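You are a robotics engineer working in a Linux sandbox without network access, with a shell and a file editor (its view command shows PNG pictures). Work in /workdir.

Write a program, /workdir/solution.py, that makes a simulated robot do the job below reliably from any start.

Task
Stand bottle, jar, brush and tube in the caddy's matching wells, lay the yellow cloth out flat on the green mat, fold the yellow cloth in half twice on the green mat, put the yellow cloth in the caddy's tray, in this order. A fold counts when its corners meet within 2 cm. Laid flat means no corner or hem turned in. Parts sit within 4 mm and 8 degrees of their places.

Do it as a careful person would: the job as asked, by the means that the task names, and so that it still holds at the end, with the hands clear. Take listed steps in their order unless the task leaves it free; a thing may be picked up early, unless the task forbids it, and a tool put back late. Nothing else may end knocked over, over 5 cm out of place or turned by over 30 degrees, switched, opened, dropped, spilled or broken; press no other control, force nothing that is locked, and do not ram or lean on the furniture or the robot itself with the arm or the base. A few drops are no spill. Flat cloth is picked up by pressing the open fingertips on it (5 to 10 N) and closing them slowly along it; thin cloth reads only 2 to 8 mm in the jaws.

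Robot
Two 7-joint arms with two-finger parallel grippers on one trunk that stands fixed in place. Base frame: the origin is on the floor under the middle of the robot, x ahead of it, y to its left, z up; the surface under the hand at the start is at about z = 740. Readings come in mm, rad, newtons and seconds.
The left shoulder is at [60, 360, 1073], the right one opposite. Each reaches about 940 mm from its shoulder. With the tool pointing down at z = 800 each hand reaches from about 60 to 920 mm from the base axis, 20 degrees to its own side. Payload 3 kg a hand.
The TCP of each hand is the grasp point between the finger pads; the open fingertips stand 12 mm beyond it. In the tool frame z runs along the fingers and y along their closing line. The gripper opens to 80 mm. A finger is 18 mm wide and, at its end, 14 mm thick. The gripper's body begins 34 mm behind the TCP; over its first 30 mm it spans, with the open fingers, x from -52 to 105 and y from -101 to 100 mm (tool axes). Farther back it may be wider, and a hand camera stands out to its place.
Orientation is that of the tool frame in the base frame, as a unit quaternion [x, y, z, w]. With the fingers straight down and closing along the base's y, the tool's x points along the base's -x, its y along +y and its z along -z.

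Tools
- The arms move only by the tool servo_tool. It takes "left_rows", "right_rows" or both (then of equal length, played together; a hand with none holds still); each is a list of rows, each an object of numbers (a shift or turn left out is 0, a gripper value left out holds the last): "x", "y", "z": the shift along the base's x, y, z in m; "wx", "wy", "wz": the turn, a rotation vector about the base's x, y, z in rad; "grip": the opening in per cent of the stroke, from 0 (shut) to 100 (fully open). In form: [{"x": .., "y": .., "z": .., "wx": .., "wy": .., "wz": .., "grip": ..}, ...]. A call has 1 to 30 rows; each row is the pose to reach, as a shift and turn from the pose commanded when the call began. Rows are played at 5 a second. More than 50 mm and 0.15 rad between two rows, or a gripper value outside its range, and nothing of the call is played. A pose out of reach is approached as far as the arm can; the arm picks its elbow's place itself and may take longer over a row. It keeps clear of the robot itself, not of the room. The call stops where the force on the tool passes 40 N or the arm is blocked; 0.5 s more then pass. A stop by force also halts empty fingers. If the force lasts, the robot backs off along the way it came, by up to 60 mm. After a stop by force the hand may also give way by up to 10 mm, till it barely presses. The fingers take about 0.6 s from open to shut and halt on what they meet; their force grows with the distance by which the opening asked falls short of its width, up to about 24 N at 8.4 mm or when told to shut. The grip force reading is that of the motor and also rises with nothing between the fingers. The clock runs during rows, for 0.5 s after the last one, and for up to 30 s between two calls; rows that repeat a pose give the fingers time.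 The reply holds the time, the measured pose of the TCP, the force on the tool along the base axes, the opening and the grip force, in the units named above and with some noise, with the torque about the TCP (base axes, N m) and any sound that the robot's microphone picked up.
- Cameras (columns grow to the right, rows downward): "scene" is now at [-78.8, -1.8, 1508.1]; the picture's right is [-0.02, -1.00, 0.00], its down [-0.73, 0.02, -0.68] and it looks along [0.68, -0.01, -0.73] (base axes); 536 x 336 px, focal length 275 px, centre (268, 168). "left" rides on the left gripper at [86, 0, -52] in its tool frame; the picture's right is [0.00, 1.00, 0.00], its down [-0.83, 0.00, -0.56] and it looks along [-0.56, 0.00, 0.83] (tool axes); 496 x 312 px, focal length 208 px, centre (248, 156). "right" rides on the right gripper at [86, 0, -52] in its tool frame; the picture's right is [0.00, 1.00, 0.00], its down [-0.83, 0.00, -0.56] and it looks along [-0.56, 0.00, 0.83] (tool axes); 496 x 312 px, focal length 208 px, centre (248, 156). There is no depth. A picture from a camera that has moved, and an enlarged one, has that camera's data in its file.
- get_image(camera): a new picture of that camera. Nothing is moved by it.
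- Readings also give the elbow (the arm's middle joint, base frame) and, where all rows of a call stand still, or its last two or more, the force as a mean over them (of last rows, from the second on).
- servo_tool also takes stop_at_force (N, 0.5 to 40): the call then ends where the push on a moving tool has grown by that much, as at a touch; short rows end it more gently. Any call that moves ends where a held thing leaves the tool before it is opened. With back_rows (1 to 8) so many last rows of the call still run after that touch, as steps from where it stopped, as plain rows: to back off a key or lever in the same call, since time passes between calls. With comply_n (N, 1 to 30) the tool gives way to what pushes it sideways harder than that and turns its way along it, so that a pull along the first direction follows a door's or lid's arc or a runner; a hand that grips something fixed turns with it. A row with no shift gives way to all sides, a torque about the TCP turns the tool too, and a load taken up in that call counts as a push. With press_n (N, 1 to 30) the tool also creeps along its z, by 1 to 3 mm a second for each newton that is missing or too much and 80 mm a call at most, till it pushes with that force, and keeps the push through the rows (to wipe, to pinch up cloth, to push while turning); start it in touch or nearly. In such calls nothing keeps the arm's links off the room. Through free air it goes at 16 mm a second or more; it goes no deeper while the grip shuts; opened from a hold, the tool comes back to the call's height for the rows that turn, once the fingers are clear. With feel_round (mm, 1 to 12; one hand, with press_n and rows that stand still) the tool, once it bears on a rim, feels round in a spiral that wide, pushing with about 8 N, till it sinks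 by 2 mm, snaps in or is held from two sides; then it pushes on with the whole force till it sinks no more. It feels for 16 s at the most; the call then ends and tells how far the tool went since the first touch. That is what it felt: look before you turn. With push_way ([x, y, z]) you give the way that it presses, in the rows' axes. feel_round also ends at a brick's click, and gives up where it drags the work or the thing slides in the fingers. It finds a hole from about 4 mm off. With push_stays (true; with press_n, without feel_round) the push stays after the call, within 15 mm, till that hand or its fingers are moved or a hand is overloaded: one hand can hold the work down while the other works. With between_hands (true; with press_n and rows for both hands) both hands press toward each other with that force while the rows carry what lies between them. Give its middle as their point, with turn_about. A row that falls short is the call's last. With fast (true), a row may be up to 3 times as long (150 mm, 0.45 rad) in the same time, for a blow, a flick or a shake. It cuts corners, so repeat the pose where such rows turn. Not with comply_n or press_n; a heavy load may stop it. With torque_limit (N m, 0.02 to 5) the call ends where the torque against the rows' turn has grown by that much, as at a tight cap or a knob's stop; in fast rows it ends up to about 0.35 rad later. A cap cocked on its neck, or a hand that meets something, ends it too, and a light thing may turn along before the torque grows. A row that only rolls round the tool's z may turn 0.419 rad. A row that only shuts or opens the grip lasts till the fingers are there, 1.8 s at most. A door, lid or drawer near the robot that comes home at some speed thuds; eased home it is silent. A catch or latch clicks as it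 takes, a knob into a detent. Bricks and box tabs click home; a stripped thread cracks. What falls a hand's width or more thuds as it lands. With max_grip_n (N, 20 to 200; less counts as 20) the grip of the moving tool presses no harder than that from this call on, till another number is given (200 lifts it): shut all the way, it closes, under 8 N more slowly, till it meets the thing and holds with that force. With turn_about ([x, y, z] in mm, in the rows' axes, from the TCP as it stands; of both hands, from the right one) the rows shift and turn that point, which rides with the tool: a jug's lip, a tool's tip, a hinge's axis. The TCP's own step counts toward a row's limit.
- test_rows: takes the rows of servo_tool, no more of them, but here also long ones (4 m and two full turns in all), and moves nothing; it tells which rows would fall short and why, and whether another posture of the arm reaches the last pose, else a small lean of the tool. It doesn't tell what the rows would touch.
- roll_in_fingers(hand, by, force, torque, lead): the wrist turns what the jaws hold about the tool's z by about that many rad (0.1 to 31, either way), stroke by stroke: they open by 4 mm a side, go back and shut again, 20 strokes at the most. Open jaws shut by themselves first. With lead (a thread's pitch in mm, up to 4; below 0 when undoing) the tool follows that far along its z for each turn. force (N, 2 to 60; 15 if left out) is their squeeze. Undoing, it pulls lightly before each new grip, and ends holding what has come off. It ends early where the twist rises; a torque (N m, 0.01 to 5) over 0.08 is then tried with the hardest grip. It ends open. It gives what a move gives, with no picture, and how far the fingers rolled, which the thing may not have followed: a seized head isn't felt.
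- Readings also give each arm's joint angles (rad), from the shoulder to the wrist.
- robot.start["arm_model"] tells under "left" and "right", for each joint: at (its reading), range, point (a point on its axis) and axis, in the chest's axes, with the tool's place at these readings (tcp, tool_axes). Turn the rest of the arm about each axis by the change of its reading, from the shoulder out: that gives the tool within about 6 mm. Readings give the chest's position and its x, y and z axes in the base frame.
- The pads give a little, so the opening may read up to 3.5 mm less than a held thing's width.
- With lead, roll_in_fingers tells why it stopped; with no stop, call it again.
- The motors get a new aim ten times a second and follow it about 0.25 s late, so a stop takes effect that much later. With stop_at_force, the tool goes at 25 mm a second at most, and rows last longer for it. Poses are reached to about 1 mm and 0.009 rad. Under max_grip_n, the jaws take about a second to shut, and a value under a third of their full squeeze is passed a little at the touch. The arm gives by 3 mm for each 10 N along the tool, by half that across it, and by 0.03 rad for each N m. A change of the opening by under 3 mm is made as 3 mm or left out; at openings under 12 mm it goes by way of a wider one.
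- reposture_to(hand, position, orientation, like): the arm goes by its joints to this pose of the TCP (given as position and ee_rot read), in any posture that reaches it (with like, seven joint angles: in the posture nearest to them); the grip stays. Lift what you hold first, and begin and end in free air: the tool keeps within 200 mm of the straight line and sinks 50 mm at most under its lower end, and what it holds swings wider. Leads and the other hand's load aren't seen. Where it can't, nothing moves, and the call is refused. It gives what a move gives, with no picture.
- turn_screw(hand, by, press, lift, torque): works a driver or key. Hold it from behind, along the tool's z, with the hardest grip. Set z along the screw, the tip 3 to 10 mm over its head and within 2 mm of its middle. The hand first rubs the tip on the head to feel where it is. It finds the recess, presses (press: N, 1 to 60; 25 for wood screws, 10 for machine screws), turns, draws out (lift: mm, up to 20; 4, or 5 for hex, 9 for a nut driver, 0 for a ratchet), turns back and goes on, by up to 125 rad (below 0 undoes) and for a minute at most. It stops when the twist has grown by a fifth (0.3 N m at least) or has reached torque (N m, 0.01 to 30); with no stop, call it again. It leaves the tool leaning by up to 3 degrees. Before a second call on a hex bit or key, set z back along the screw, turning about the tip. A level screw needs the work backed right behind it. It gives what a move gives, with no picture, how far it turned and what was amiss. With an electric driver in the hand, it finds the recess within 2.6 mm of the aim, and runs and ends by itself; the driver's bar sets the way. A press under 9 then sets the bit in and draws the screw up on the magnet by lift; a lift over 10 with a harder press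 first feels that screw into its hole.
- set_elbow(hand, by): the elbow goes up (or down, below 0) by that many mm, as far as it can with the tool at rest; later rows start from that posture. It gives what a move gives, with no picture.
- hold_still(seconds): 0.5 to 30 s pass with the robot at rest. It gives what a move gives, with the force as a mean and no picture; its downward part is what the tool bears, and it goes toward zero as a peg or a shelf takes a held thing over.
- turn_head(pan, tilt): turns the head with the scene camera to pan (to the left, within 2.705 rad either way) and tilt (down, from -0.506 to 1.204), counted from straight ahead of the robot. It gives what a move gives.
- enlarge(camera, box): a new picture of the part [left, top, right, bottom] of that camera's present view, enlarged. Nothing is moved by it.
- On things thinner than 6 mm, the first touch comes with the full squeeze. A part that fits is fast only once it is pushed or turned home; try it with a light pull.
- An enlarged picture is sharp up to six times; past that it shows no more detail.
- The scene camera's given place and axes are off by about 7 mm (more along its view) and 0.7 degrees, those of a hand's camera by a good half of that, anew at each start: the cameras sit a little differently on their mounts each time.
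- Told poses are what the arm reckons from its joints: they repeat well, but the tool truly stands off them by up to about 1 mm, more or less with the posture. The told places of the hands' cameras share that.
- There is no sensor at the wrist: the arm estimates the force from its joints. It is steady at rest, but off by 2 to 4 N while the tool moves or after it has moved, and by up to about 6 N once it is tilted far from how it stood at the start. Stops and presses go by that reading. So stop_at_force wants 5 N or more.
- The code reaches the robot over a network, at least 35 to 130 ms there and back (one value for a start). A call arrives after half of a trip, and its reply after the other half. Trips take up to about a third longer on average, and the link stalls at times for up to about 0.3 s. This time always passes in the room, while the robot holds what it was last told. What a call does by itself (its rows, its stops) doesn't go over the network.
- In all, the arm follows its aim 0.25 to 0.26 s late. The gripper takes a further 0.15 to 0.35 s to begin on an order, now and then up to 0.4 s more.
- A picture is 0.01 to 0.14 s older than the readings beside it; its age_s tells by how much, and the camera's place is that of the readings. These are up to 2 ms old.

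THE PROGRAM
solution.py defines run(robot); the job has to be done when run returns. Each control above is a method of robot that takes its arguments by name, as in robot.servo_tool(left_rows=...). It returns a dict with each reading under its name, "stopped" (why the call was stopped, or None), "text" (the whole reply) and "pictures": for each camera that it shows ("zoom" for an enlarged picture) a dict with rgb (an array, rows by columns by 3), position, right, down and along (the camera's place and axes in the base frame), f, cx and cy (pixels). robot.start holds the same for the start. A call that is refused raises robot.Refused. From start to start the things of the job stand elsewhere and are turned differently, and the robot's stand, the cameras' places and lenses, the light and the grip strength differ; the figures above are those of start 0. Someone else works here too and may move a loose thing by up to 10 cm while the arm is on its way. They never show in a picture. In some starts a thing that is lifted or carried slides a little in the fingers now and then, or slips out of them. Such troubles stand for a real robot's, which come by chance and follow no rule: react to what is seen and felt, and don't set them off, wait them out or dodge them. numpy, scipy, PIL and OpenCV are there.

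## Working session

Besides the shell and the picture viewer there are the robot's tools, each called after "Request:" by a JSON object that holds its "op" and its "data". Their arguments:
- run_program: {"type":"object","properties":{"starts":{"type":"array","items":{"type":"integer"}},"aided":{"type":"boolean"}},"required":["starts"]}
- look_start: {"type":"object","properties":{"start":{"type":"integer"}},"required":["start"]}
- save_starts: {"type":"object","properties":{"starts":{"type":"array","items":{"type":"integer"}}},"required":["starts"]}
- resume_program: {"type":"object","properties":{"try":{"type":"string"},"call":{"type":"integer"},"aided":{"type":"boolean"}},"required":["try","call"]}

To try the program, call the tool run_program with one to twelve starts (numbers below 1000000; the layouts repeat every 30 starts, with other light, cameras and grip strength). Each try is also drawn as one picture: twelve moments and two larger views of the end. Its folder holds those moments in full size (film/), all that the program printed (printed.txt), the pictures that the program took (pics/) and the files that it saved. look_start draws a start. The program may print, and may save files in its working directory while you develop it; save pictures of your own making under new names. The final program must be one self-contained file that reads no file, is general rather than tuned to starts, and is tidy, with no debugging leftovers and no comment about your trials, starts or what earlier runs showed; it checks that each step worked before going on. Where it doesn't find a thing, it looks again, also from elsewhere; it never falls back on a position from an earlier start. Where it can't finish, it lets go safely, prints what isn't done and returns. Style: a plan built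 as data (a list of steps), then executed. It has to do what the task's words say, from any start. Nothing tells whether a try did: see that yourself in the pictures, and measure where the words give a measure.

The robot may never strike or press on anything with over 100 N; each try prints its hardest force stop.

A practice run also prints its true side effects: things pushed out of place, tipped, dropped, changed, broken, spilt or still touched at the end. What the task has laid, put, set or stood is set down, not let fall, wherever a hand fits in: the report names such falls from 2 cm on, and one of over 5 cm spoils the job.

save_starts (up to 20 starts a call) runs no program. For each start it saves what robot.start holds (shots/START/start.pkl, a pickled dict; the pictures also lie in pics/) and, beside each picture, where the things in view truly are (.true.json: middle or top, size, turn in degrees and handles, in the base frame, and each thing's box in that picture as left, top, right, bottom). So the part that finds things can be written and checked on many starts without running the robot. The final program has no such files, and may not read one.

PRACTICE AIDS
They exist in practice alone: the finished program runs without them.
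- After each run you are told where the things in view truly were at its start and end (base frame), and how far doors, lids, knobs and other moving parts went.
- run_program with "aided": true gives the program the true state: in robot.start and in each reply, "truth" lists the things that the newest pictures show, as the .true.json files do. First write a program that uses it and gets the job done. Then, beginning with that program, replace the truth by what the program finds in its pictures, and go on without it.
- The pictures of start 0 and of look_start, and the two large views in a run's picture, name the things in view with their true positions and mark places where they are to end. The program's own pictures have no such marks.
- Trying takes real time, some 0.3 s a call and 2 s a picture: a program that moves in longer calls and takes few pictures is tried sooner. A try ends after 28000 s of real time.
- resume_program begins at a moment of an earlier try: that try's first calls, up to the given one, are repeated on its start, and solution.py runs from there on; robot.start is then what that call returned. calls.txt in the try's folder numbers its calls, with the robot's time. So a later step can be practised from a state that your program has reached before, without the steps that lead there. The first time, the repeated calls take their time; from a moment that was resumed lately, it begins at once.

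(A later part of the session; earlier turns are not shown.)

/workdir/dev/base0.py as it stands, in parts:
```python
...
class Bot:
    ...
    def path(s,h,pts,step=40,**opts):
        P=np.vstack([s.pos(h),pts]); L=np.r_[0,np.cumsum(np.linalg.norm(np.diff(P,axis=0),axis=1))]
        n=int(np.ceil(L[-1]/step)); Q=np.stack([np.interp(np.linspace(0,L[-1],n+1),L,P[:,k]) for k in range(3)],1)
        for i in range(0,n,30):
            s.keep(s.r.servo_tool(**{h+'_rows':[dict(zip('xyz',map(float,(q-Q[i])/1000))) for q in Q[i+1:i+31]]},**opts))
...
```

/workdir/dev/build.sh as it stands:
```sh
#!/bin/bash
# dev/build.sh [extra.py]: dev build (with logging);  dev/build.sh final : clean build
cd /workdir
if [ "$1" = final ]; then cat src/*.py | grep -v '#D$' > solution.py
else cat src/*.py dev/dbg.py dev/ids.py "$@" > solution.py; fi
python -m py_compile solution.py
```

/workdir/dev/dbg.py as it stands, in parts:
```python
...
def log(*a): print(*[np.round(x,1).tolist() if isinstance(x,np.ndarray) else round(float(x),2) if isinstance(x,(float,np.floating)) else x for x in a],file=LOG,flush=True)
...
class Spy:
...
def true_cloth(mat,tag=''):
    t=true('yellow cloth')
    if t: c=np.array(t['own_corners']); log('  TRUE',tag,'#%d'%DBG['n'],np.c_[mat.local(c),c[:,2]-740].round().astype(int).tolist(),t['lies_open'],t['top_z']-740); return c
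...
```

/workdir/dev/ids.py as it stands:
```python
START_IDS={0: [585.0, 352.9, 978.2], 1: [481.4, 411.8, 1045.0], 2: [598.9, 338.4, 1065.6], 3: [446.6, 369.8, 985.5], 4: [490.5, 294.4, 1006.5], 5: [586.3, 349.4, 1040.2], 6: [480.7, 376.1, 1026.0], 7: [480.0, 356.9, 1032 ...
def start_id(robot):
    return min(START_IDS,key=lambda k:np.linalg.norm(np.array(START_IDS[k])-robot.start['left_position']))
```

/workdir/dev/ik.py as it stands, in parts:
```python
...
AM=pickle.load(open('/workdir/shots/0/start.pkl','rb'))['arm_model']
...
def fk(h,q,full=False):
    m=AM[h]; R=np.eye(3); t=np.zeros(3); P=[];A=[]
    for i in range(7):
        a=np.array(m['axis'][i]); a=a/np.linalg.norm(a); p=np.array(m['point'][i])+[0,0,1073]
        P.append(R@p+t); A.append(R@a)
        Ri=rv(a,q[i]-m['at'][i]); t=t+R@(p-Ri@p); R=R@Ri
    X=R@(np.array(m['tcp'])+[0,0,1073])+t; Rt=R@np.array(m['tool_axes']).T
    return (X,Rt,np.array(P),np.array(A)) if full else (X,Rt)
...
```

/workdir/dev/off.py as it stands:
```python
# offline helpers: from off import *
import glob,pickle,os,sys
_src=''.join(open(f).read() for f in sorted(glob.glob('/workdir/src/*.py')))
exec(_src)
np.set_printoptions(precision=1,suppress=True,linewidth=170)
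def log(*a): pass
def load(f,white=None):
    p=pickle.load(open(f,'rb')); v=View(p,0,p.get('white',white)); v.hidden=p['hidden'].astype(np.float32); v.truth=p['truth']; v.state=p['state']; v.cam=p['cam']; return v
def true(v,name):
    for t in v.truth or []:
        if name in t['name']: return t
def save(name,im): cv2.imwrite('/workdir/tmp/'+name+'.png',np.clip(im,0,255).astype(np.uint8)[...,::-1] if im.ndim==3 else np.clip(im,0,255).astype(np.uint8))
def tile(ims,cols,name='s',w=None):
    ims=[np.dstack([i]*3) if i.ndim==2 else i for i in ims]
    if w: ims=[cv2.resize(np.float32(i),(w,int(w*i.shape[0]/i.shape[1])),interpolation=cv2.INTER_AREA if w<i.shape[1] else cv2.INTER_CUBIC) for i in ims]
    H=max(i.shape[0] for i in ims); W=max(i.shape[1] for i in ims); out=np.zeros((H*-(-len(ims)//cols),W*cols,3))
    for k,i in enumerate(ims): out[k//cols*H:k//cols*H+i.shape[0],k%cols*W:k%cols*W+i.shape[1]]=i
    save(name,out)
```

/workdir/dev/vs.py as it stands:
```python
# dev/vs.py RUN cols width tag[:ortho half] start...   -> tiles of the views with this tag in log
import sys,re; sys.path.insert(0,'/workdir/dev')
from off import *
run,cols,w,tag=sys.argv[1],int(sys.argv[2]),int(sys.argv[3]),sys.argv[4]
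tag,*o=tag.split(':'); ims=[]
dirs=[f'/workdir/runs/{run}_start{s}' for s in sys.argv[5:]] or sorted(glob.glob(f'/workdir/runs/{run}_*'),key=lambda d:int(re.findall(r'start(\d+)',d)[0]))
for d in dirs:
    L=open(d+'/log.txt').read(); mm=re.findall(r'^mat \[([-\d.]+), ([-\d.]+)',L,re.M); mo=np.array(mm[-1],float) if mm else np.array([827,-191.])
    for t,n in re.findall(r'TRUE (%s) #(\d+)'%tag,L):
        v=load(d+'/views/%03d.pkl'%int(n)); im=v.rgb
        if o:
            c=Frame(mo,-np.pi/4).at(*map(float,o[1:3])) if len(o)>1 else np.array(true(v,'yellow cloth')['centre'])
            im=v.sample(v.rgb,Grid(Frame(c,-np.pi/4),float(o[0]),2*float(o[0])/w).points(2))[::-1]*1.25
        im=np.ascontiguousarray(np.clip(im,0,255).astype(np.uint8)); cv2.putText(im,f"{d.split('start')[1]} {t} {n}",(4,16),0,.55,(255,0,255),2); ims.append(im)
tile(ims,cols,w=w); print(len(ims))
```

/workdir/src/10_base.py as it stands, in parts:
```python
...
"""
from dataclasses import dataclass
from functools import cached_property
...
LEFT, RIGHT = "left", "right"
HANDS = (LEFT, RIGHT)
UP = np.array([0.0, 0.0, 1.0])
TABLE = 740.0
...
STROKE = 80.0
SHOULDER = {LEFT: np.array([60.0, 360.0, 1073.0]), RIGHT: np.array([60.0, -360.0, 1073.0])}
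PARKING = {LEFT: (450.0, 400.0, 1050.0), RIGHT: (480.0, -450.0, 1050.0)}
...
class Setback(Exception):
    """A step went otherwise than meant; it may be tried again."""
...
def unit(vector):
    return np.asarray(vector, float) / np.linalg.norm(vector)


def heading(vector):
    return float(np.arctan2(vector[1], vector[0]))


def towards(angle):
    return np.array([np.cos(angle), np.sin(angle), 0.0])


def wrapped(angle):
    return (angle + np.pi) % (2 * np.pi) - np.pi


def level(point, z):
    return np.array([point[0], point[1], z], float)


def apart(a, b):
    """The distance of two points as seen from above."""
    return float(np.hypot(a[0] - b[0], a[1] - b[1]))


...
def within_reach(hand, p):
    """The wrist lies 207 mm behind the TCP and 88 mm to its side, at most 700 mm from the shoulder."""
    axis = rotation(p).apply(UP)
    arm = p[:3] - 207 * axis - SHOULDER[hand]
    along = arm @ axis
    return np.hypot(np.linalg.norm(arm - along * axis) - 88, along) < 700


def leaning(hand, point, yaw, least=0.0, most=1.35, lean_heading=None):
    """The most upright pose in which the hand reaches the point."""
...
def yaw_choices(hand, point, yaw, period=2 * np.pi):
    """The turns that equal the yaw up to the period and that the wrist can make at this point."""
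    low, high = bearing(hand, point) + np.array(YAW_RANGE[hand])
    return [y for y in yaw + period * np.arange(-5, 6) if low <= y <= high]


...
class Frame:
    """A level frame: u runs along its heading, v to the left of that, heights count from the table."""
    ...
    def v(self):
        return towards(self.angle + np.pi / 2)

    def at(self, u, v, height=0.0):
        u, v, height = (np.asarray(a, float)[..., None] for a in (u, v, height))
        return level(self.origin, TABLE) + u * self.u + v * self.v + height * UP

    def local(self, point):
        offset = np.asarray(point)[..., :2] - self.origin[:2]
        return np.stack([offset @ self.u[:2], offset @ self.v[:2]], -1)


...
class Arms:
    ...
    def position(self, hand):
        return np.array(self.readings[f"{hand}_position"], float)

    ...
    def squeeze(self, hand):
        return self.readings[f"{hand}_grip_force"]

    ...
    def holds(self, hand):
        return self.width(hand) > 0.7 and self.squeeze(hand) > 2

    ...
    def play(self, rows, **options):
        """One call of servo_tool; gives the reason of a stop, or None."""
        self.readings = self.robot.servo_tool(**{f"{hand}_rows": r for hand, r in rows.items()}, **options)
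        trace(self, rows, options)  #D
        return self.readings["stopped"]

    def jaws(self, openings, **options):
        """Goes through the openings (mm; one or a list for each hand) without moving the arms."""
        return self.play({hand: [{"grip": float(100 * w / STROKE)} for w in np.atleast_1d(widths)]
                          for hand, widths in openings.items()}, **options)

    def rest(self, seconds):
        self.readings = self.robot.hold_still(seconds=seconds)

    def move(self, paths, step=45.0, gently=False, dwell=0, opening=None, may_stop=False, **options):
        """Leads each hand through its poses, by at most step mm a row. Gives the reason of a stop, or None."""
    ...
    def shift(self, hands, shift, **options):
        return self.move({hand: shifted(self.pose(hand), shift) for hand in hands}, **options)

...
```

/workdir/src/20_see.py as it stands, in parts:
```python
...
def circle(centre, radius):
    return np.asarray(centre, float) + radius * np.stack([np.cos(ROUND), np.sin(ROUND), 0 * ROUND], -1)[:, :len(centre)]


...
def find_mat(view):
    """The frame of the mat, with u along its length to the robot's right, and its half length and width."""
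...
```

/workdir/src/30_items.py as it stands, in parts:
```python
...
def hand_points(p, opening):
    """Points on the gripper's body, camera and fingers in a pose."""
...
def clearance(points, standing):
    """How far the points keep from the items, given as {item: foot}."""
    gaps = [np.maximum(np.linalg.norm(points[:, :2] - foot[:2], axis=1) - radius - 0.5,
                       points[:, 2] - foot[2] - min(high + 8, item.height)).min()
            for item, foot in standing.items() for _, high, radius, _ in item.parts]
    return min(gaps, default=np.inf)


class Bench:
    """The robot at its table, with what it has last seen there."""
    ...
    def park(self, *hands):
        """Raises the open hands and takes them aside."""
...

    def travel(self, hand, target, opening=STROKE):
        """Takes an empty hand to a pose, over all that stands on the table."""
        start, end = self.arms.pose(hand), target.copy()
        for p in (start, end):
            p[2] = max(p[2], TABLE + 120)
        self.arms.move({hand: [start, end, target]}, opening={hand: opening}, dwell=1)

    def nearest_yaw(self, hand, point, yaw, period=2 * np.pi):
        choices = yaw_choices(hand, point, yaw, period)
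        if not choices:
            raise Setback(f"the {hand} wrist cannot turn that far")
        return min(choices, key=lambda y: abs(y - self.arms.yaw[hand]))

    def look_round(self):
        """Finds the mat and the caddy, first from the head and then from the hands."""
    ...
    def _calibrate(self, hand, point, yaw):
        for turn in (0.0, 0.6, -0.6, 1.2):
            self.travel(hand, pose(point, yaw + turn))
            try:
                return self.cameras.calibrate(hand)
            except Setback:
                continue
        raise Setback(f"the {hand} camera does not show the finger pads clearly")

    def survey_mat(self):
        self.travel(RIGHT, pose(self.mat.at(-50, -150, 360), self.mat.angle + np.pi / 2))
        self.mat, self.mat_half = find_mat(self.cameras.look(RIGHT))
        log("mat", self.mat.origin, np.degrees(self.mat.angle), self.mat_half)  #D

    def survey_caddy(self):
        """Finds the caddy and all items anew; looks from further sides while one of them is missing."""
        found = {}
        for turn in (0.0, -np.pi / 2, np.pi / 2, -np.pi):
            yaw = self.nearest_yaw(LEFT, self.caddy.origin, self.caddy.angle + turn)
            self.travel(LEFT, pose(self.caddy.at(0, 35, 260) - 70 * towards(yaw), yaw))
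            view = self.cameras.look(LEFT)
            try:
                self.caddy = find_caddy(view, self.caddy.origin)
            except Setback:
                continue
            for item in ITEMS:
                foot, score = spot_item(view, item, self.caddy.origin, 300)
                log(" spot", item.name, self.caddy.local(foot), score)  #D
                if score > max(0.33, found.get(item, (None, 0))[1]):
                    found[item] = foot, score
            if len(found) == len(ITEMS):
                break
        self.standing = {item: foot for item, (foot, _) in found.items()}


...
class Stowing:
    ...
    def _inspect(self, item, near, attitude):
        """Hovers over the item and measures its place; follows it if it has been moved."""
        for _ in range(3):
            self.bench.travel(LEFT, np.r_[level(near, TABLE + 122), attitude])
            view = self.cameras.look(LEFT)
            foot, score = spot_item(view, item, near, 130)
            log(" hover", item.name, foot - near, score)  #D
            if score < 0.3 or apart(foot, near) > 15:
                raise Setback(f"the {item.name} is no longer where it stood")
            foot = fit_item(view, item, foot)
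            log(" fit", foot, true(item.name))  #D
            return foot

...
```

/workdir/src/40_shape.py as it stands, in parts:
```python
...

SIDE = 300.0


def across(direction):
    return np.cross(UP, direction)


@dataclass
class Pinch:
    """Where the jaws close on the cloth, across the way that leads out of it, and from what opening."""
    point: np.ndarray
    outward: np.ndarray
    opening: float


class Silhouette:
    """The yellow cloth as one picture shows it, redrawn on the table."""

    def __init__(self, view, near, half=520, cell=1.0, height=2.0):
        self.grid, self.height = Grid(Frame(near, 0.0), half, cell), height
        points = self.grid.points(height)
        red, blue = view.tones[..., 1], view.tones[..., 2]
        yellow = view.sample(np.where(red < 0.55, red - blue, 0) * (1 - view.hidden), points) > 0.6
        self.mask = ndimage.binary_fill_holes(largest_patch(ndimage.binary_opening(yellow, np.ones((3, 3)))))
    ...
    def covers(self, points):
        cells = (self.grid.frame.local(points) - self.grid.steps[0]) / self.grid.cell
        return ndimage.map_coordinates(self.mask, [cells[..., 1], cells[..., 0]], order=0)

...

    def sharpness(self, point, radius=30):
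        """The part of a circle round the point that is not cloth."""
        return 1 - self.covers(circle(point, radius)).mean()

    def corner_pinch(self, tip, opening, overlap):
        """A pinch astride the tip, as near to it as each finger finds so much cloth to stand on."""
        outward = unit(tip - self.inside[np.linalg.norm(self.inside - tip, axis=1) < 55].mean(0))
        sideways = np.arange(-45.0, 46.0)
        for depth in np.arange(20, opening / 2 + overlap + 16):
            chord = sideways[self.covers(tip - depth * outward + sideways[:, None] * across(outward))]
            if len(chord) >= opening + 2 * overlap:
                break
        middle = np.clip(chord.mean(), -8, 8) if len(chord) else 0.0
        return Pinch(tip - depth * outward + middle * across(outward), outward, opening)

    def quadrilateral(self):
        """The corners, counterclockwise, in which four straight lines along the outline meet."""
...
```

View /workdir/tmp/s.png

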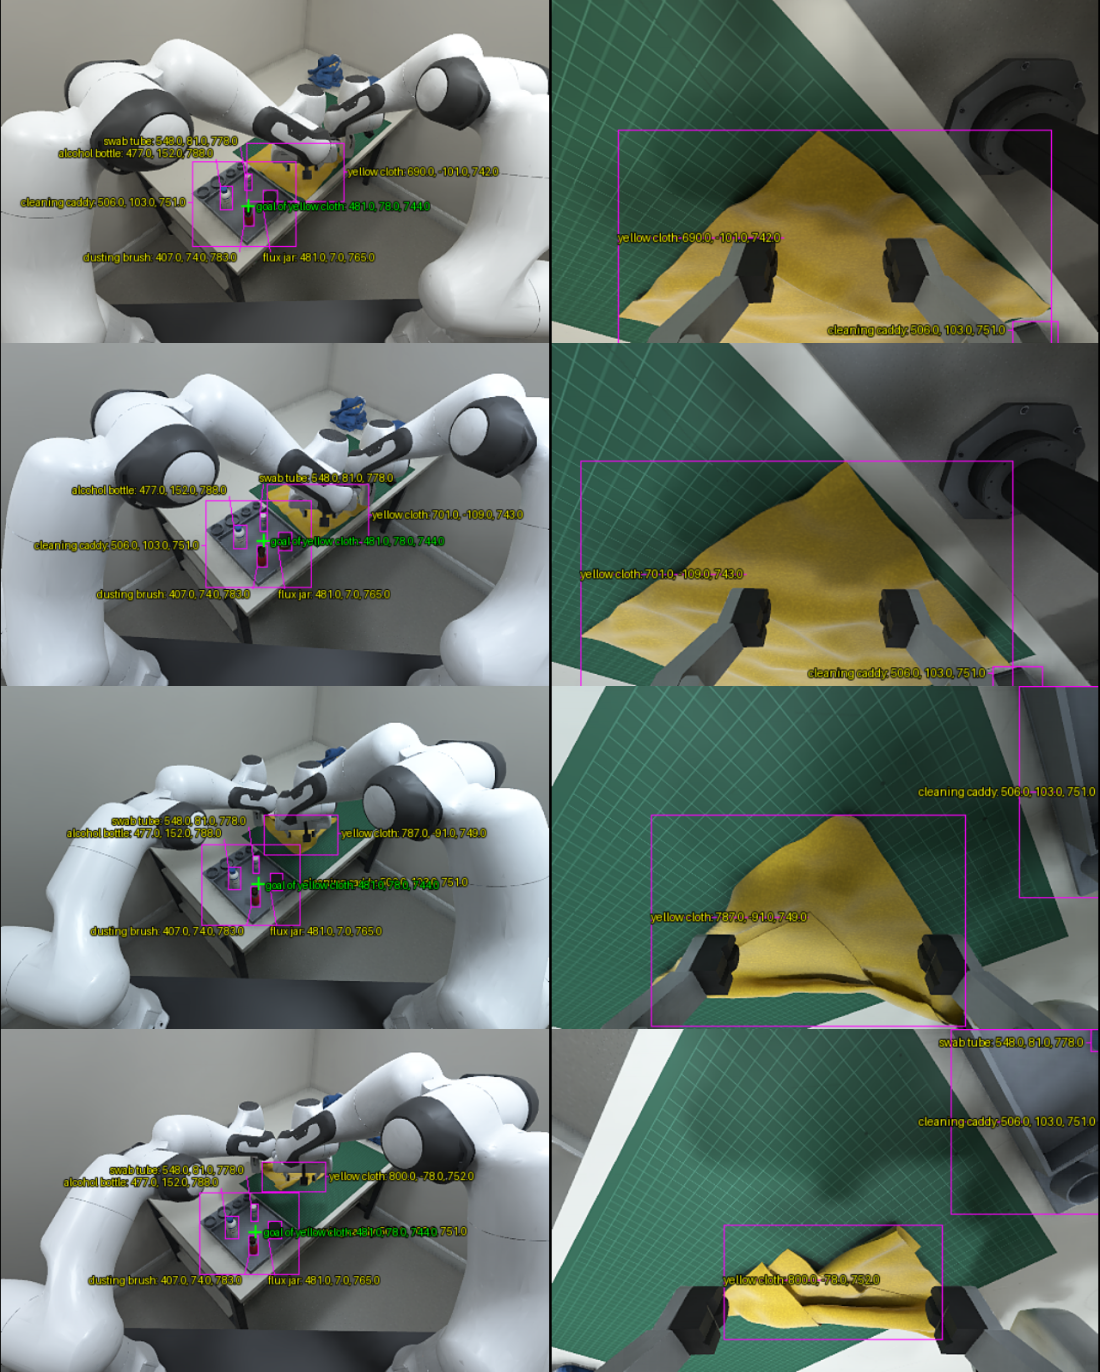

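```bash
cd /workdir && cat dev/ik.py | head -50; python - <<'E'
import sys; sys.path.insert(0,'dev')
from off import *
for s in (0,12,14,9,8,10):
    f=sorted(glob.glob(f'runs/018_start{s}/views/*.pkl'))[-1]; v=load(f); S=v.state
    print(s,*[(h,S[h+'_position'],S[h+'_joint angles'],S[h+'_elbow']) for h in HANDS],sep='\n  ')
E
```

```text
import pickle,numpy as np,sys
from scipy.spatial.transform import Rotation as Rot
from scipy.optimize import least_squares
DOWN = Rot.from_quat([0, 1, 0, 0])
def rot_of(p): return Rot.from_rotvec([p[4], -p[3], 0]) * Rot.from_euler('z', p[5]) * DOWN
def pose(xyz, yaw, tilt=0.0, toward=0.0): return np.r_[xyz, tilt*np.cos(toward), tilt*np.sin(toward), yaw]
AM=pickle.load(open('/workdir/shots/0/start.pkl','rb'))['arm_model']
def rv(a,t):
    K=np.array([[0,-a[2],a[1]],[a[2],0,-a[0]],[-a[1],a[0],0]]); return np.eye(3)+np.sin(t)*K+(1-np.cos(t))*K@K
def fk(h,q,full=False):
    m=AM[h]; R=np.eye(3); t=np.zeros(3); P=[];A=[]
    for i in range(7):
        a=np.array(m['axis'][i]); a=a/np.linalg.norm(a); p=np.array(m['point'][i])+[0,0,1073]
        P.append(R@p+t); A.append(R@a)
        Ri=rv(a,q[i]-m['at'][i]); t=t+R@(p-Ri@p); R=R@Ri
    X=R@(np.array(m['tcp'])+[0,0,1073])+t; Rt=R@np.array(m['tool_axes']).T
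    return (X,Rt,np.array(P),np.array(A)) if full else (X,Rt)
def ik(h,p,q0,it=40):
    lim=np.array(AM[h]['range']); q=np.array(q0,float); Rg=rot_of(p).as_matrix(); mid=lim.mean(1); half=(lim[:,1]-lim[:,0])/2
    for _ in range(it):
        X,R,P,A=fk(h,q,True); e=np.r_[(p[:3]-X)/300,Rot.from_matrix(Rg@R.T).as_rotvec()]
        J=np.vstack([np.cross(A,X-P).T/300,A.T]); Ji=J.T@np.linalg.inv(J@J.T+1e-3*np.eye(6))
        g=-((q-mid)/half)**7*0.3
        dq=Ji@e+(np.eye(7)-np.linalg.pinv(J)@J)@g; dq*=min(1,0.2/np.abs(dq).max()); q=np.clip(q+dq,lim[:,0],lim[:,1])
    X,R=fk(h,q); return q,np.linalg.norm(X-p[:3]),np.linalg.norm(Rot.from_matrix(Rg@R.T).as_rotvec()),np.min(np.r_[q-lim[:,0],lim[:,1]-q])
def follow(h,ways,q=None,n=8):
    if q is None: q=np.array(AM[h]['at'])
    p=pose(fk(h,AM[h]['at'])[0],0)
    for w in ways:
        for t in np.linspace(0,1,n+1)[1:]: q,e,er,m=ik(h,p+(w-p)*t,q,8)
        p=w
    return ik(h,p,q,30)
U=np.array([.7071,-.7071,0]); V=np.array([.7071,.7071,0]); Z=np.array([0,0,1.])
def M(u,v,z): return np.array([827,-191,740.])+u*U+v*V+[0,0,z]
if __name__=='__main__':
  for h,azs in (('left',(-30,-60,-90,-120,-150)),('right',(20,50,80,110,140))):
    for z in (180,300):
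      for tilt in (45,60,75,90):
        out=[]
        for az in azs:
            a=np.radians(az); q,e,er,m=follow(h,[pose(M(-220,-20,z),a,np.radians(tilt),a)])
            out.append(f'{az}: {e:3.0f} {er:.2f} m{m:.2f}')
        print(h,z,tilt,' | '.join(out))
0
  ('left', [534.3, -98.7, 865.0], [0.656, 0.597, 0.124, 1.775, -0.098, 0.778, 0.831], [247.9, 202.0, 1288.0])
  ('right', [695.8, -259.1, 801.5], [-0.044, 0.688, 0.209, 1.829, -0.216, 0.648, -1.279], [323.2, -354.0, 1266.0])
12
  ('left', [530.7, -99.3, 852.2], [0.719, 0.607, 0.058, 1.791, -0.045, 0.738, 0.799], [243.0, 193.0, 1286.0])
  ('right', [686.2, -256.0, 799.2], [-0.028, 0.668, 0.197, 1.871, -0.215, 0.618, -1.265], [319.9, -351.1, 1270.9])
14
  ('left', [526.9, -98.5, 857.5], [0.682, 0.593, 0.103, 1.799, -0.087, 0.754, 0.831], [245.0, 198.9, 1289.0])
  ('right', [684.6, -258.1, 800.7], [0.038, 0.654, 0.126, 1.878, -0.133, 0.618, -1.311], [317.0, -340.1, 1273.9])
9
  ('left', [826.6, 76.2, 790.1], [0.25, 1.185, 0.182, 0.977, -0.225, 0.787, -1.129], [370.0, 266.1, 1117.0])
  ('right', [658.4, -85.6, 830.1], [0.553, 0.656, -0.134, 1.78, 0.129, 0.71, 0.262], [284.8, -233.8, 1273.9])
8
  ('left', [791.2, 185.8, 790.0], [0.134, 1.016, 0.143, 1.229, -0.15, 0.908, -1.267], [367.0, 307.1, 1170.2])
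  ('right', [631.1, 28.5, 853.3], [0.597, 0.696, 0.002, 1.627, -0.01, 0.819, 0.576], [280.0, -209.9, 1262.8])
10
  ('left', [826.0, 78.2, 789.8], [0.262, 1.201, 0.166, 0.937, -0.194, 0.838, -1.145], [370.0, 262.9, 1111.2])
  ('right', [636.5, -86.0, 869.0], [0.504, 0.532, -0.066, 1.868, 0.051, 0.75, 0.424], [264.8, -252.9, 1304.2])
```

```bash
cd /workdir && cat > dev/arms.py <<'E'
import sys; sys.path.insert(0,'/workdir/dev')
from ik import fk,ik,AM
import numpy as np
def parts(h,q):
    X,R,P,A=fk(h,np.array(q),True); z=R[:,2]
    J7=X-207*z; W=P[4]+A[4]*((P[5]-P[4])@A[4]); E=P[3]
    seg=lambda a,b:np.linspace(a,b,12)
    return dict(fore=seg(E,W-60*A[4]),bulgeP=seg(W+70*A[5],W+70*A[5]-150*A[4]),bulgeM=seg(W-70*A[5],W-70*A[5]-150*A[4]),wrist=seg(W,J7),tool=seg(J7-50*z,X-100*z),bar=seg(X-65*z-75*R[:,1],X-65*z+75*R[:,1]),cam=seg(X-60*z,X-60*z+90*R[:,0]))
def dists(ql,qr):
    L,R=parts('left',ql),parts('right',qr)
    return sorted((round(float(np.linalg.norm(a[:,None]-b,axis=2).min())),i,j) for i,a in L.items() for j,b in R.items())
if __name__=='__main__':
    from off import load,glob
    for s,k in [(s,-1) for s in (0,12,14,9,8,10)]+[(0,10),(12,12),(14,10),(9,10),(0,12)]:
        f=sorted(glob.glob(f'/workdir/runs/018_start{s}/views/*.pkl'))[k]; S=load(f).state
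        print(s,k,S['left_position'],S['right_position'],dists(S['left_joint angles'],S['right_joint angles'])[:4])
E
python dev/arms.py
```

```text
0 -1 [534.3, -98.7, 865.0] [695.8, -259.1, 801.5] [(107, 'bar', 'bulgeP'), (122, 'bulgeM', 'bulgeP'), (131, 'tool', 'bulgeP'), (133, 'wrist', 'bulgeP')]
12 -1 [530.7, -99.3, 852.2] [686.2, -256.0, 799.2] [(109, 'bar', 'bulgeP'), (122, 'bulgeM', 'bulgeP'), (127, 'bar', 'bar'), (127, 'tool', 'bulgeP')]
14 -1 [526.9, -98.5, 857.5] [684.6, -258.1, 800.7] [(108, 'bar', 'bulgeP'), (123, 'bulgeM', 'bulgeP'), (123, 'tool', 'bulgeP'), (124, 'wrist', 'bulgeP')]
9 -1 [826.6, 76.2, 790.1] [658.4, -85.6, 830.1] [(102, 'bulgeM', 'bar'), (139, 'bar', 'bar'), (146, 'bulgeM', 'tool'), (153, 'bulgeM', 'cam')]
8 -1 [791.2, 185.8, 790.0] [631.1, 28.5, 853.3] [(106, 'bulgeM', 'bar'), (129, 'bulgeM', 'tool'), (135, 'bar', 'bar'), (144, 'bulgeM', 'wrist')]
10 -1 [826.0, 78.2, 789.8] [636.5, -86.0, 869.0] [(96, 'bulgeM', 'bar'), (155, 'bulgeM', 'tool'), (158, 'bulgeM', 'cam'), (159, 'fore', 'bar')]
0 10 [827.9, 81.6, 789.6] [708.7, -107.4, 810.3] [(102, 'bulgeM', 'bar'), (133, 'bar', 'bar'), (149, 'bulgeM', 'tool'), (152, 'bulgeM', 'cam')]
12 12 [824.4, 81.6, 790.0] [752.7, -107.8, 809.5] [(71, 'bulgeM', 'bar'), (122, 'bar', 'bar'), (131, 'bulgeM', 'tool'), (133, 'bulgeM', 'cam')]
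14 10 [820.2, 81.2, 789.9] [723.8, -115.4, 809.4] [(100, 'bulgeM', 'bar'), (130, 'bar', 'bar'), (146, 'bulgeM', 'tool'), (150, 'bulgeM', 'cam')]
9 10 [826.6, 76.4, 790.1] [661.0, -88.7, 810.4] [(115, 'bulgeM', 'bar'), (136, 'bar', 'bar'), (146, 'bulgeM', 'tool'), (158, 'bulgeM', 'cam')]
0 12 [534.4, -98.5, 759.9] [696.1, -258.8, 760.5] [(121, 'bar', 'bar'), (131, 'tool', 'bulgeP'), (132, 'wrist', 'bulgeP'), (159, 'bar', 'bulgeP')]
```

```bash
cd /workdir
python - <<'E'
s=open('src/40_shape.py').read()
a=s.index('@dataclass\nclass Pinch'); b=s.index('class Silhouette')
s=s[:a]+'''@dataclass
class Pinch:
    """Where the jaws close on the cloth, the way out of it from there, and how the hand stands for that."""
    point: np.ndarray
    outward: np.ndarray
    opening: float
    yaw: float
    lean: float = 0.0

    def pose(self, height):
        return pose(level(self.point, TABLE + height), self.yaw, self.lean, self.yaw)


'''+s[b:]
s=s.replace("return Pinch(tip - depth * outward + middle * across(outward), outward, opening)","return Pinch(tip - depth * outward + middle * across(outward), outward, opening, heading(outward))")
a=s.index('    def sharpness'); b=s.index('    def corner_pinch')
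s=s[:a]+'''    def corner(self, outward, sideways):
        """Where the two edges that face these ways meet, from their last centimetres."""
        tip = self.tip(outward + sideways)
        along, aside = (self.outline - tip) @ outward, (self.outline - tip) @ sideways
        front = along[(aside < -6) & (aside > -36) & (along > -25) & self.is_border]
        side = aside[(along < -6) & (along > -36) & (aside > -25) & self.is_border]
        if min(len(front), len(side)) < 5:
            raise Setback("a corner of the cloth is out of shape")
        return tip + np.percentile(front, 60) * outward + np.percentile(side, 60) * sideways

    def hem_pinches(self, opening=42.0, offset=72.0):
        """Pinches on the outline at some way from its tips; those by the sharpest tips come first."""
        sharpness = 1 - self.covers(self.outline[:, None] + circle(np.zeros(3), 30)).mean(1)
        peaks = sharpness == ndimage.maximum_filter1d(sharpness, int(60 / self.grid.cell), mode="wrap")
        ranked = []
        for index in np.flatnonzero(peaks):
            for way in (1, -1):
                onward = np.roll(self.outline, -index, 0)[::way]
                stretch = onward[:1 + np.argmax(np.linalg.norm(onward - self.outline[index], axis=1) > offset)]
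                ring = circle(stretch[-1], 22)
                if len(stretch) > 20 and 0.2 < self.covers(ring).mean() < 0.8:
                    outward = unit(stretch[-1] - ring[self.covers(ring)].mean(0))
                    bend = np.abs((stretch - stretch[0]) @ across(unit(stretch[-1] - stretch[0]))).max()
                    pinch = Pinch(stretch[-1] - HEM_INSET * outward, outward, opening, heading(outward) + np.pi / 2)
                    ranked.append((sharpness[index] - bend / 150, pinch))
        return [pinch for _, pinch in sorted(ranked, key=lambda entry: -entry[0])]

'''+s[b:]
s=s.replace('SIDE = 300.0\n','SIDE = 290.0\nHEM_INSET = 4.0\n')
s=s.rstrip('\n')+'''

    def misfit(self, corners):
        """How far the outline strays from the quadrilateral, and how far it stays from its corners."""
        polygon = corners[:, :2].astype(np.float32)
        strays = [abs(cv2.pointPolygonTest(polygon, (float(x), float(y)), True)) for x, y, _ in self.outline[::3]]
        return max(strays), max(np.linalg.norm(self.outline - corner, axis=1).min() for corner in corners)


'''
open('src/40_shape.py','w').write(s)

s=open('src/30_items.py').read()
a=s.index('    def travel'); b=s.index('    def nearest_yaw')
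s=s[:a]+'''    def travel(self, targets, openings=None):
        """Takes empty hands to their poses, over all that stands on the table."""
        paths = {}
        for hand, target in targets.items():
            start, end = self.arms.pose(hand), target.copy()
            if apart(start, end) > 60 or abs(start[5] - end[5]) > 0.5:
                start[2], end[2] = max(start[2], TABLE + 120), max(end[2], TABLE + 120)
            else:
                start[2] = max(start[2], min(end[2], TABLE + 60))
            paths[hand] = [start, end, target]
        self.arms.move(paths, opening=openings or {hand: STROKE for hand in targets}, dwell=1)

'''+s[b:]
import re
s=s.replace("self.travel(hand, pose(point, yaw + turn))","self.travel({hand: pose(point, yaw + turn)})")
s=s.replace("self.travel(RIGHT, pose(self.mat.at(-50, -150, 360), self.mat.angle + np.pi / 2))","self.travel({RIGHT: pose(self.mat.at(-50, -150, 360), self.mat.angle + np.pi / 2)})")
s=s.replace("self.travel(LEFT, pose(self.caddy.at(0, 35, 260) - 70 * towards(yaw), yaw))","self.travel({LEFT: pose(self.caddy.at(0, 35, 260) - 70 * towards(yaw), yaw)})")
s=s.replace("self.bench.travel(LEFT, np.r_[level(near, TABLE + 122), attitude])","self.bench.travel({LEFT: np.r_[level(near, TABLE + 122), attitude]})")
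open('src/30_items.py','w').write(s)
E
cat > src/50_cloth.py <<'E'
# ---------------------------------------------------------------- holding the cloth

AHEAD, LEFTWARD = towards(0.0), towards(np.pi / 2)
SIDEWAYS = {LEFT: -1.0, RIGHT: 1.0}
PRESS = 10.0
SHAKE = True


class Holding:
    """Pinches the cloth up from the table, carries it and lets it go."""

    def __init__(self, bench):
        self.bench, self.arms, self.cameras = bench, bench.arms, bench.cameras
        self.held = {}

    def look(self, hand, near, half, cell=1.0, height=2.0):
        view = self.cameras.look(hand)
        true_cloth(self.bench.mat, sys._getframe(1).f_code.co_name)  #D
        return Silhouette(view, near, half, cell, height)

    def fitted(self, hand, pinch, yaw):
        """The pinch with a turn near the yaw and a lean that reach it and clear the items, or None."""
        for turn in sorted(yaw_choices(hand, pinch.point, pinch.yaw, np.pi), key=lambda y: abs(y - yaw)):
            for lean in (0.0, 0.12, -0.12, 0.24, -0.24, 0.33, -0.36, -0.5):
                choice = replace(pinch, yaw=turn, lean=lean)
                room = clearance(np.vstack(hand_points(choice.pose(14), pinch.opening)), self.bench.standing)
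                if within_reach(hand, choice.pose(10)) and room > 8:
                    return choice
        return None

    def pinch(self, pinches):
        """Presses the open fingertips on the cloth and closes them along it. Gives the hands that caught nothing."""
        openings = {hand: p.opening for hand, p in pinches.items()}
        self.arms.move({hand: p.pose(42) for hand, p in pinches.items()}, step=20, opening=openings)
        self.arms.move({hand: p.pose(22) for hand, p in pinches.items()}, step=5, stop_at_force=15, may_stop=True)
        self.arms.jaws({hand: [opening] * 6 for hand, opening in openings.items()}, press_n=PRESS)
        zs = [self.arms.position(hand)[2] - TABLE for hand in pinches]  #D
        self.arms.jaws({hand: [0, 0] for hand in pinches}, press_n=PRESS, max_grip_n=20)
        self.arms.shift(pinches, 10 * UP, step=5)
        self.arms.jaws({hand: [0, 0] for hand in pinches}, max_grip_n=200)
        for z, (hand, p) in zip(zs, pinches.items()): log(" pinch", hand, self.arms.readings["time"], self.bench.mat.local(p.point), p.opening, "z", z, "w", self.arms.width(hand), self.arms.squeeze(hand), "OK" if self.arms.holds(hand) else "MISS")  #D
        self.held.update({hand: p for hand, p in pinches.items() if self.arms.holds(hand)})
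        return [hand for hand in pinches if hand not in self.held]

    def take_tip(self, hand, near, direction, yaw):
        """Pinches astride the tip that points that way, further in after each miss."""
        for attempt in range(3):
            pinch = Pinch(near, direction, STROKE, yaw)
            for height, half in ((125, 170), (70, 90))[min(attempt, 1):]:
                self.bench.travel({hand: leaning(hand, level(pinch.point, TABLE + height), pinch.yaw)})
                cloth = self.look(hand, pinch.point, half)
                pinch = self.fitted(hand, cloth.corner_pinch(cloth.tip(direction), 40 + 6 * attempt, 10 + 3 * attempt), yaw)
                if pinch is None:
                    raise Setback("a tip of the cloth lies out of reach")
            if not self.pinch({hand: pinch}):
                return
            near, yaw = pinch.point, pinch.yaw
        raise Setback("a tip of the cloth could not be pinched up")

    def take_edge(self, corners, opening, overlap):
        """Pinches up a pleat along an edge, at both its corners; the hands lean apart if these are close."""
        along = unit(corners[RIGHT] - corners[LEFT])
        outward = -across(along)
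        lean = 0.0 if apart(*corners.values()) > 220 else 0.26
        for attempt in range(4):
            def pinch_at(hand, corner):
                sideways = SIDEWAYS[hand] * along
                point = corner - (overlap + opening / 2 + 3 * attempt) * outward - 15 * sideways
                yaw = self.bench.nearest_yaw(hand, point, heading(-sideways))
                return Pinch(point, outward, opening + 4 * attempt, yaw, lean)

            self.bench.travel({hand: pinch_at(hand, corner).pose(62) for hand, corner in corners.items()},
                              {hand: 60 for hand in corners})
            seen = {hand: self.look(hand, corner, 70, 0.5).corner(outward, SIDEWAYS[hand] * along)
                    for hand, corner in corners.items()}
            if any(apart(seen[hand], corners[hand]) > 30 for hand in seen):
                raise Setback("the cloth is no longer where it lay")
            corners = {hand: seen[hand] for hand in self.pinch({hand: pinch_at(hand, c) for hand, c in seen.items()})}
            if not corners:
                return
        raise Setback("a corner of the cloth could not be pinched up")

    def carry(self, ways, outward=None, step=40.0):
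        """Leads the holding hands through points, and turns them meanwhile till their pinches face outward."""
        paths = {}
        for hand, way in ways.items():
            pinch, yaw = self.held[hand], self.arms.yaw[hand]
            if outward:
                turn = wrapped(heading(outward[hand]) - heading(pinch.outward))
                pinch = self.held[hand] = replace(pinch, outward=outward[hand], yaw=pinch.yaw + turn)
            yaws = [yaw] * (len(way) > 1) + [pinch.yaw] * max(len(way) - 1, 1)
            paths[hand] = [leaning(hand, point, y, pinch.lean, lean_heading=y) if pinch.lean > 0.25
                           else leaning(hand, point, y) for point, y in zip(way, yaws)]
        self.arms.move(paths, step=step, gently=True)
        self.check_hold()

    def check_hold(self):
        if not all(self.arms.holds(hand) for hand in self.held):
            raise Setback("the cloth slipped out of the fingers")

    def span(self):
        return apart(*(self.arms.position(hand) for hand in HANDS))

    def stretch(self, most):
        """Draws the right hand away from the left till the cloth is taut, and gives their distance."""
        away = unit(level(self.arms.position(RIGHT) - self.arms.position(LEFT), 0))
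        self.arms.shift([RIGHT], (most - self.span()) * away, step=5, stop_at_force=6, may_stop=True)
        log(" stretch", self.arms.readings["time"], self.span())  #D
        self.check_hold()
        return self.span()

    def shake(self, direction):
        """Flaps the hanging cloth to and fro, so that parts which are caught up fall free."""
        shifts = [k * direction / 1000 for k in (50, 50, -50, -50, 50, 50, -40, -40, 0, 0)]
        self.arms.play({hand: [dict(zip("xyz", map(float, shift))) for shift in shifts] for hand in self.held}, fast=True)
        self.check_hold()

    def unpinch(self):
        """Sets the fingertips down and spreads the pleats out flat again, outwards, as the jaws open."""
        self.arms.jaws({hand: [0] * 6 for hand in self.held}, press_n=6)
        rows = {hand: [dict(zip("xyz", map(float, (width - 4) / 2000 * p.outward)), grip=float(100 * width / STROKE))
                       for width in np.linspace(13, p.opening + 4, 8)] for hand, p in self.held.items()}
        self.arms.play(rows, press_n=6)
        self.arms.shift(self.held, 45 * UP, step=15)
        self.held = {}

    def release(self, hand):
        self.arms.jaws({hand: 60})
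        self.held.pop(hand, None)


# ---------------------------------------------------------------- spreading, folding and putting away the cloth

class Folding(Holding):
    """All edges are laid towards the mat's near side, with the left hand at the caddy's end."""

    def survey(self):
        self.bench.park(*HANDS) if apart(self.arms.position(LEFT), PARKING[LEFT]) > 20 else None
        mat = self.bench.mat
        self.bench.travel({RIGHT: pose(mat.at(-130, -150, 330), mat.angle + np.pi / 2)})
        return self.look(RIGHT, mat.origin, 600)

    def corners_of(self, cloth):
        """The corners, from the near one at the caddy's end on, counterclockwise."""
        corners = cloth.quadrilateral()
        corners = np.roll(corners, -np.argmin(corners @ (self.bench.mat.u + self.bench.mat.v)), 0)
        log(" shape", self.bench.mat.local(corners).round(), np.linalg.norm(corners - np.roll(corners, -1, 0), axis=1).round(), *cloth.misfit(corners), round(cloth.area / 100))  #D
        return corners

    def abreast(self, frame, middle, span, profile):
        """Ways for both hands, side by side along the frame's u, through (v, height) pairs."""
        return {hand: [frame.at(middle + SIDEWAYS[hand] * span / 2, v, height) for v, height in profile] for hand in HANDS}

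    def take_hem(self, cloth):
        pinches = [p for p in (self.fitted(RIGHT, p, 0.0) for p in cloth.hem_pinches()) if p]
        for pinch in pinches[:3]:
            for deeper in (0, 18):
                pinch = replace(pinch, point=pinch.point - deeper * pinch.outward)
                self.bench.travel({RIGHT: pinch.pose(80)}, {RIGHT: pinch.opening})
                if not self.pinch({RIGHT: pinch}):
                    return
        raise Setback("the cloth could not be pinched up")

    def trail_lowest_corner(self):
        """Lets the cloth hang from the right hand and draws its lowest corner out on the mat."""
        start, top = self.arms.position(RIGHT), self.bench.mat.at(-265, 135, 420)
        self.carry({RIGHT: [level(start, TABLE + 300), level(start, TABLE + 420), top]})
        self.held[RIGHT] = replace(self.held[RIGHT], yaw=np.pi / 2, lean=0.0)
        self.carry({RIGHT: [top]})
        self.arms.rest(1.0)
        self.carry({RIGHT: [top - way * LEFTWARD - drop * UP for way, drop in ((60, 100), (260, 200), (380, 270))]})
        return top - 130 * LEFTWARD

    def trail_next_corner(self):
        """Draws the cloth away from the robot between both hands, so that a corner next to the left one trails."""
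        lane = Frame(self.bench.mat.at(-276, -136) + 170 * LEFTWARD, heading(-LEFTWARD))
        ways = self.abreast(lane, 130, 260, [(40, 300)])
        self.carry({hand: [self.arms.position(hand) + rise * UP, *ways[hand]] for hand, rise in ((LEFT, 150), (RIGHT, 60))},
                   {LEFT: LEFTWARD, RIGHT: self.held[RIGHT].outward})
        if SHAKE:
            self.shake(AHEAD)
        span = self.stretch(420) - 10
        self.cameras.look("scene"); true_cloth(self.bench.mat, "curtain")  #D
        ways = self.abreast(lane, span / 2, span, [(0, 270), (40, 200), (170, 150), (275, 65)])
        self.carry({hand: way[:-1] for hand, way in ways.items()})
        self.arms.move({LEFT: pose(ways[LEFT][-1] + 30 * UP, self.held[LEFT].yaw, 0.5, heading(AHEAD - 2 * LEFTWARD)),
                        RIGHT: leaning(RIGHT, ways[RIGHT][-1] - 40 * UP, self.held[RIGHT].yaw)}, step=35, gently=True)
        self.release(RIGHT)
        return lane.at(170, 90)

    def raise_edge(self, middle, span, v):
        """Lifts what both hands hold clear of the table and turns it to face the mat's near side."""
        mat = self.bench.mat
        ways = self.abreast(mat, middle, span, [(v, 320)])
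        outward = {hand: -mat.v if abs(np.sin(p.yaw - heading(p.outward))) > 0.5 else unit(SIDEWAYS[hand] * mat.u - mat.v)
                   for hand, p in self.held.items()}
        inward = -unit(sum(p.outward for p in self.held.values()))
        if span > 200:
            self.carry({hand: [self.arms.position(hand) + 120 * UP + 40 * inward, *ways[hand]] for hand in HANDS}, outward)
        else:
            self.carry({hand: [self.arms.position(hand) + 290 * UP + 90 * inward] for hand in HANDS})
            centre = sum(self.arms.position(hand) for hand in HANDS) / 2
            angle = heading(self.arms.position(RIGHT) - self.arms.position(LEFT))
            paths = {hand: [] for hand in HANDS}
            for t in np.linspace(0.125, 1, 8):
                turn = t * wrapped(mat.angle - angle)
                for hand, p in self.held.items():
                    point = centre + t * (mat.at(middle, v, 320) - centre) + SIDEWAYS[hand] * span / 2 * towards(angle + turn)
                    paths[hand].append(pose(point, p.yaw + turn, p.lean, p.yaw + turn))
            self.arms.move(paths, step=30, gently=True)
            self.held = {hand: replace(p, outward=-mat.v, yaw=p.yaw + turn) for hand, p in self.held.items()}
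            self.check_hold()

    def lay_flat(self):
        mat = self.bench.mat
        self.raise_edge(-145, 205, 60)
        span = self.stretch(300) - 6
        if not 195 < span < 275:
            raise Setback("the hands do not hold two neighbouring corners")
        self.carry(self.abreast(mat, -145, span, [(150, 295)]), step=25)
        self.arms.rest(2.5)
        self.carry(self.abreast(mat, -145, span, [(150, 272), (-90, 42), (-118, 20)]), step=25)
        self.unpinch()

    def spread(self):
        self.take_hem(self.survey())
        self.take_tip(LEFT, self.trail_lowest_corner(), LEFTWARD, -np.pi / 2)
        self.take_tip(RIGHT, self.trail_next_corner(), -AHEAD, 0.0)
        self.lay_flat()

    def double(self, middle, span):
        """Lays the lower half of the hanging cloth away from the near side, and the upper half back on it."""
        mat = self.bench.mat
        self.carry(self.abreast(mat, middle, span, [(-180, 300)]), step=25)
        self.arms.rest(2.0)
        self.cameras.look("scene"); true_cloth(mat, "hung")  #D
        self.carry(self.abreast(mat, middle, span, [(-180, 272), (-135, 228), (-40, 190), (50, 135), (15, 115), (-45, 68)]), step=25)
        targets = {}
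        for hand, pinch in self.held.items():
            sideways = SIDEWAYS[hand] * mat.u
            near = mat.at(middle, -127) + (span / 2 + 15) * sideways
            corner = self.look(hand, near, 70, 0.5).corner(-mat.v, sideways)
            targets[hand] = corner + (self.overlap + pinch.opening - 2) * mat.v - 15 * sideways
            log(" lower", hand, mat.local(corner), mat.local(targets[hand]))  #D
        excess = apart(*targets.values()) - span
        targets = {hand: point - SIDEWAYS[hand] * excess / 2 * mat.u for hand, point in targets.items()}
        self.carry({hand: [point + 12 * mat.v + 36 * UP, point + 23 * UP] for hand, point in targets.items()}, step=12)
        self.unpinch()

    def fold_once(self, corners):
        self.overlap = 10
        self.take_edge({LEFT: corners[0], RIGHT: corners[1]}, 36, self.overlap)
        self.raise_edge(-140, self.span() - 10, -100)
        self.double(-140, self.stretch(290) - 6)

    def fold_again(self, corners):
        self.overlap = 14
        self.take_edge({LEFT: corners[3], RIGHT: corners[0]}, 40, self.overlap)
        span = self.span()
        self.raise_edge(-200, span, -100)
        self.double(-200, span)

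    def put_away(self, corners):
        tray = self.bench.caddy
        self.take_edge({LEFT: corners[0], RIGHT: corners[1]}, 44, 14)
        span = self.span()
        self.carry({hand: [self.arms.position(hand) + 150 * UP + 60 * tray.v] for hand in HANDS}, step=25)
        self.carry(self.abreast(tray, 0, span, [(85, 165)]), {hand: -tray.v for hand in HANDS}, step=25)
        self.arms.rest(1.0)
        self.carry(self.abreast(tray, 0, span, [(85, 120), (0, 50), (-22, 32)]), step=15)
        self.unpinch()


E
sed -i 's/^from dataclasses import dataclass/from dataclasses import dataclass, replace/' src/10_base.py
sed -i '1s/.*/import pickle, os, sys/' dev/dbg.py
cat > dev/x_cloth.py <<'E'
def recover(f):
    a=f.arms; m=f.bench.mat
    hs=[h for h in HANDS if a.holds(h)]
    for h in HANDS:
        if h not in hs: f.held.pop(h,None)
    try:
        if len(hs)==1:
            o=[h for h in HANDS if h not in hs]; a.jaws({o[0]:80})
            if a.position(hs[0])[2]<TABLE+100: a.jaws({hs[0]:60}); hs=[]
            else: f.bench.park(*o); f.carry({hs[0]:[m.at(-230,40,330),m.at(-170,-40,50)]})
        elif hs:
            f.carry(f.abreast(m,-150,min(f.span(),220),[(40,200),(-60,45)]))
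    except Setback as e: log('  recover',e)
    a.jaws({h:60 for h in HANDS}); f.held={}
    f.bench.park(*HANDS)
def run(robot):
    sid=start_id(robot); robot=Spy(robot); b=Bench(robot); b.look_round()
    globals().update({'SHAKE':sid in(0,9,1,8)})
    f=Folding(b); m=b.mat; stage=0
    for k in range(4):
        try:
            f.spread(); sil=f.survey(); c=f.corners_of(sil)
            if sil.area<75000: raise Setback('not flat')
            log('FLAT',b.arms.readings['time']); stage=1
            f.fold_once(c); c=f.corners_of(f.survey()); log('FOLD1',b.arms.readings['time'])
            f.fold_again(c); c=f.corners_of(f.survey()); log('FOLD2',b.arms.readings['time'])
            return
        except Setback as e:
            log('SETBACK',b.arms.readings['time'],str(e)[:70],sys.exc_info()[2].tb_next and [fr.name for fr in __import__('traceback').extract_tb(sys.exc_info()[2])][1:4]); b.cameras.look('scene'); true_cloth(m,'setback')
            if stage: return
            recover(f)
E
dev/build.sh dev/x_cloth.py && python - <<'E'
import sys; sys.path.insert(0,'/workdir/dev')
from off import *
for r in (0,1,8,12):
    v=load('/workdir/runs/018_start%d/views/005.pkl'%r)
    v=load('/workdir/runs/018_start%d/views/003.pkl'%r); m,_=find_mat(v); s=Silhouette(v,m.origin)
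    print([(m.local(p.point).round().tolist(),round(np.degrees(heading(p.outward)-m.angle))) for p in s.hem_pinches()[:5]])
E
```

```text
[([73.0, 40.0], 41), ([-60.0, -66.0], -94), ([-61.0, -66.0], -94), ([-63.0, -66.0], -94), ([-64.0, -65.0], -90)]
[([-36.0, -65.0], -90), ([-37.0, -65.0], -94), ([-39.0, -65.0], -94), ([73.0, 43.0], 41), ([-39.0, -65.0], -94)]
[([74.0, 40.0], 38), ([-37.0, -66.0], -93), ([-33.0, -66.0], -93), ([-34.0, -66.0], -93), ([-37.0, -66.0], -93)]
[([-35.0, -65.0], -93), ([-33.0, -65.0], -93), ([-37.0, -65.0], -93), ([-37.0, -65.0], -93), ([77.0, 44.0], 42)]
```

```bash
cd /workdir && python - <<'E'
s=open('src/40_shape.py').read()
s=s.replace("""        sharpness = 1 - self.covers(self.outline[:, None] + circle(np.zeros(3), 30)).mean(1)
""","""        disc = np.vstack([circle(np.zeros(3), radius) for radius in (8, 16, 24, 32)])
        sharpness = ndimage.gaussian_filter1d(1 - self.covers(self.outline[:, None] + disc).mean(1), 2, mode="wrap")
""")
s=s.replace("ranked.append((sharpness[index] - bend / 150, pinch))","ranked.append((sharpness[index] - bend / 150 - apart(pinch.point, SHOULDER[RIGHT]) / 1500, pinch))")
s=s.replace("those by the sharpest tips come first","first those by sharp tips near the right arm")
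s=s.replace("offset=72.0","offset=66.0")
open('src/40_shape.py','w').write(s)
E
dev/build.sh dev/x_cloth.py && python - <<'E'
import sys; sys.path.insert(0,'/workdir/dev')
from off import *
for r in (0,1,8,9,10,11,12,14):
    v=load('/workdir/runs/018_start%d/views/003.pkl'%r); m,_=find_mat(v); s=Silhouette(v,m.origin)
    print([(m.local(p.point).round().tolist(),round(np.degrees(heading(p.outward)-m.angle))) for p in s.hem_pinches()[:4]])
E
```

```text
[([-53.0, -67.0], -94), ([-42.0, -67.0], -94), ([-53.0, 4.0], 105), ([-14.0, 17.0], 124)]
[([-54.0, -65.0], -94), ([-45.0, -65.0], -94), ([-55.0, 5.0], 105), ([-18.0, 19.0], 124)]
[([-52.0, -65.0], -93), ([-42.0, -66.0], -89), ([-54.0, 6.0], 106), ([-17.0, 18.0], 121)]
[([-53.0, -65.0], -94), ([-44.0, -65.0], -94), ([-54.0, 5.0], 101), ([-17.0, 17.0], 120)]
[([-54.0, -65.0], -94), ([-42.0, -65.0], -94), ([-51.0, 6.0], 105), ([-90.0, -5.0], 113)]
[([-52.0, -65.0], -94), ([-42.0, -66.0], -94), ([-53.0, 6.0], 105), ([-91.0, -7.0], 112)]
[([-53.0, -64.0], -93), ([-42.0, -66.0], -93), ([-51.0, 6.0], 105), ([-16.0, 18.0], 120)]
[([-49.0, -64.0], -94), ([-40.0, -65.0], -94), ([-51.0, 5.0], 105), ([-88.0, -6.0], 113)]
```

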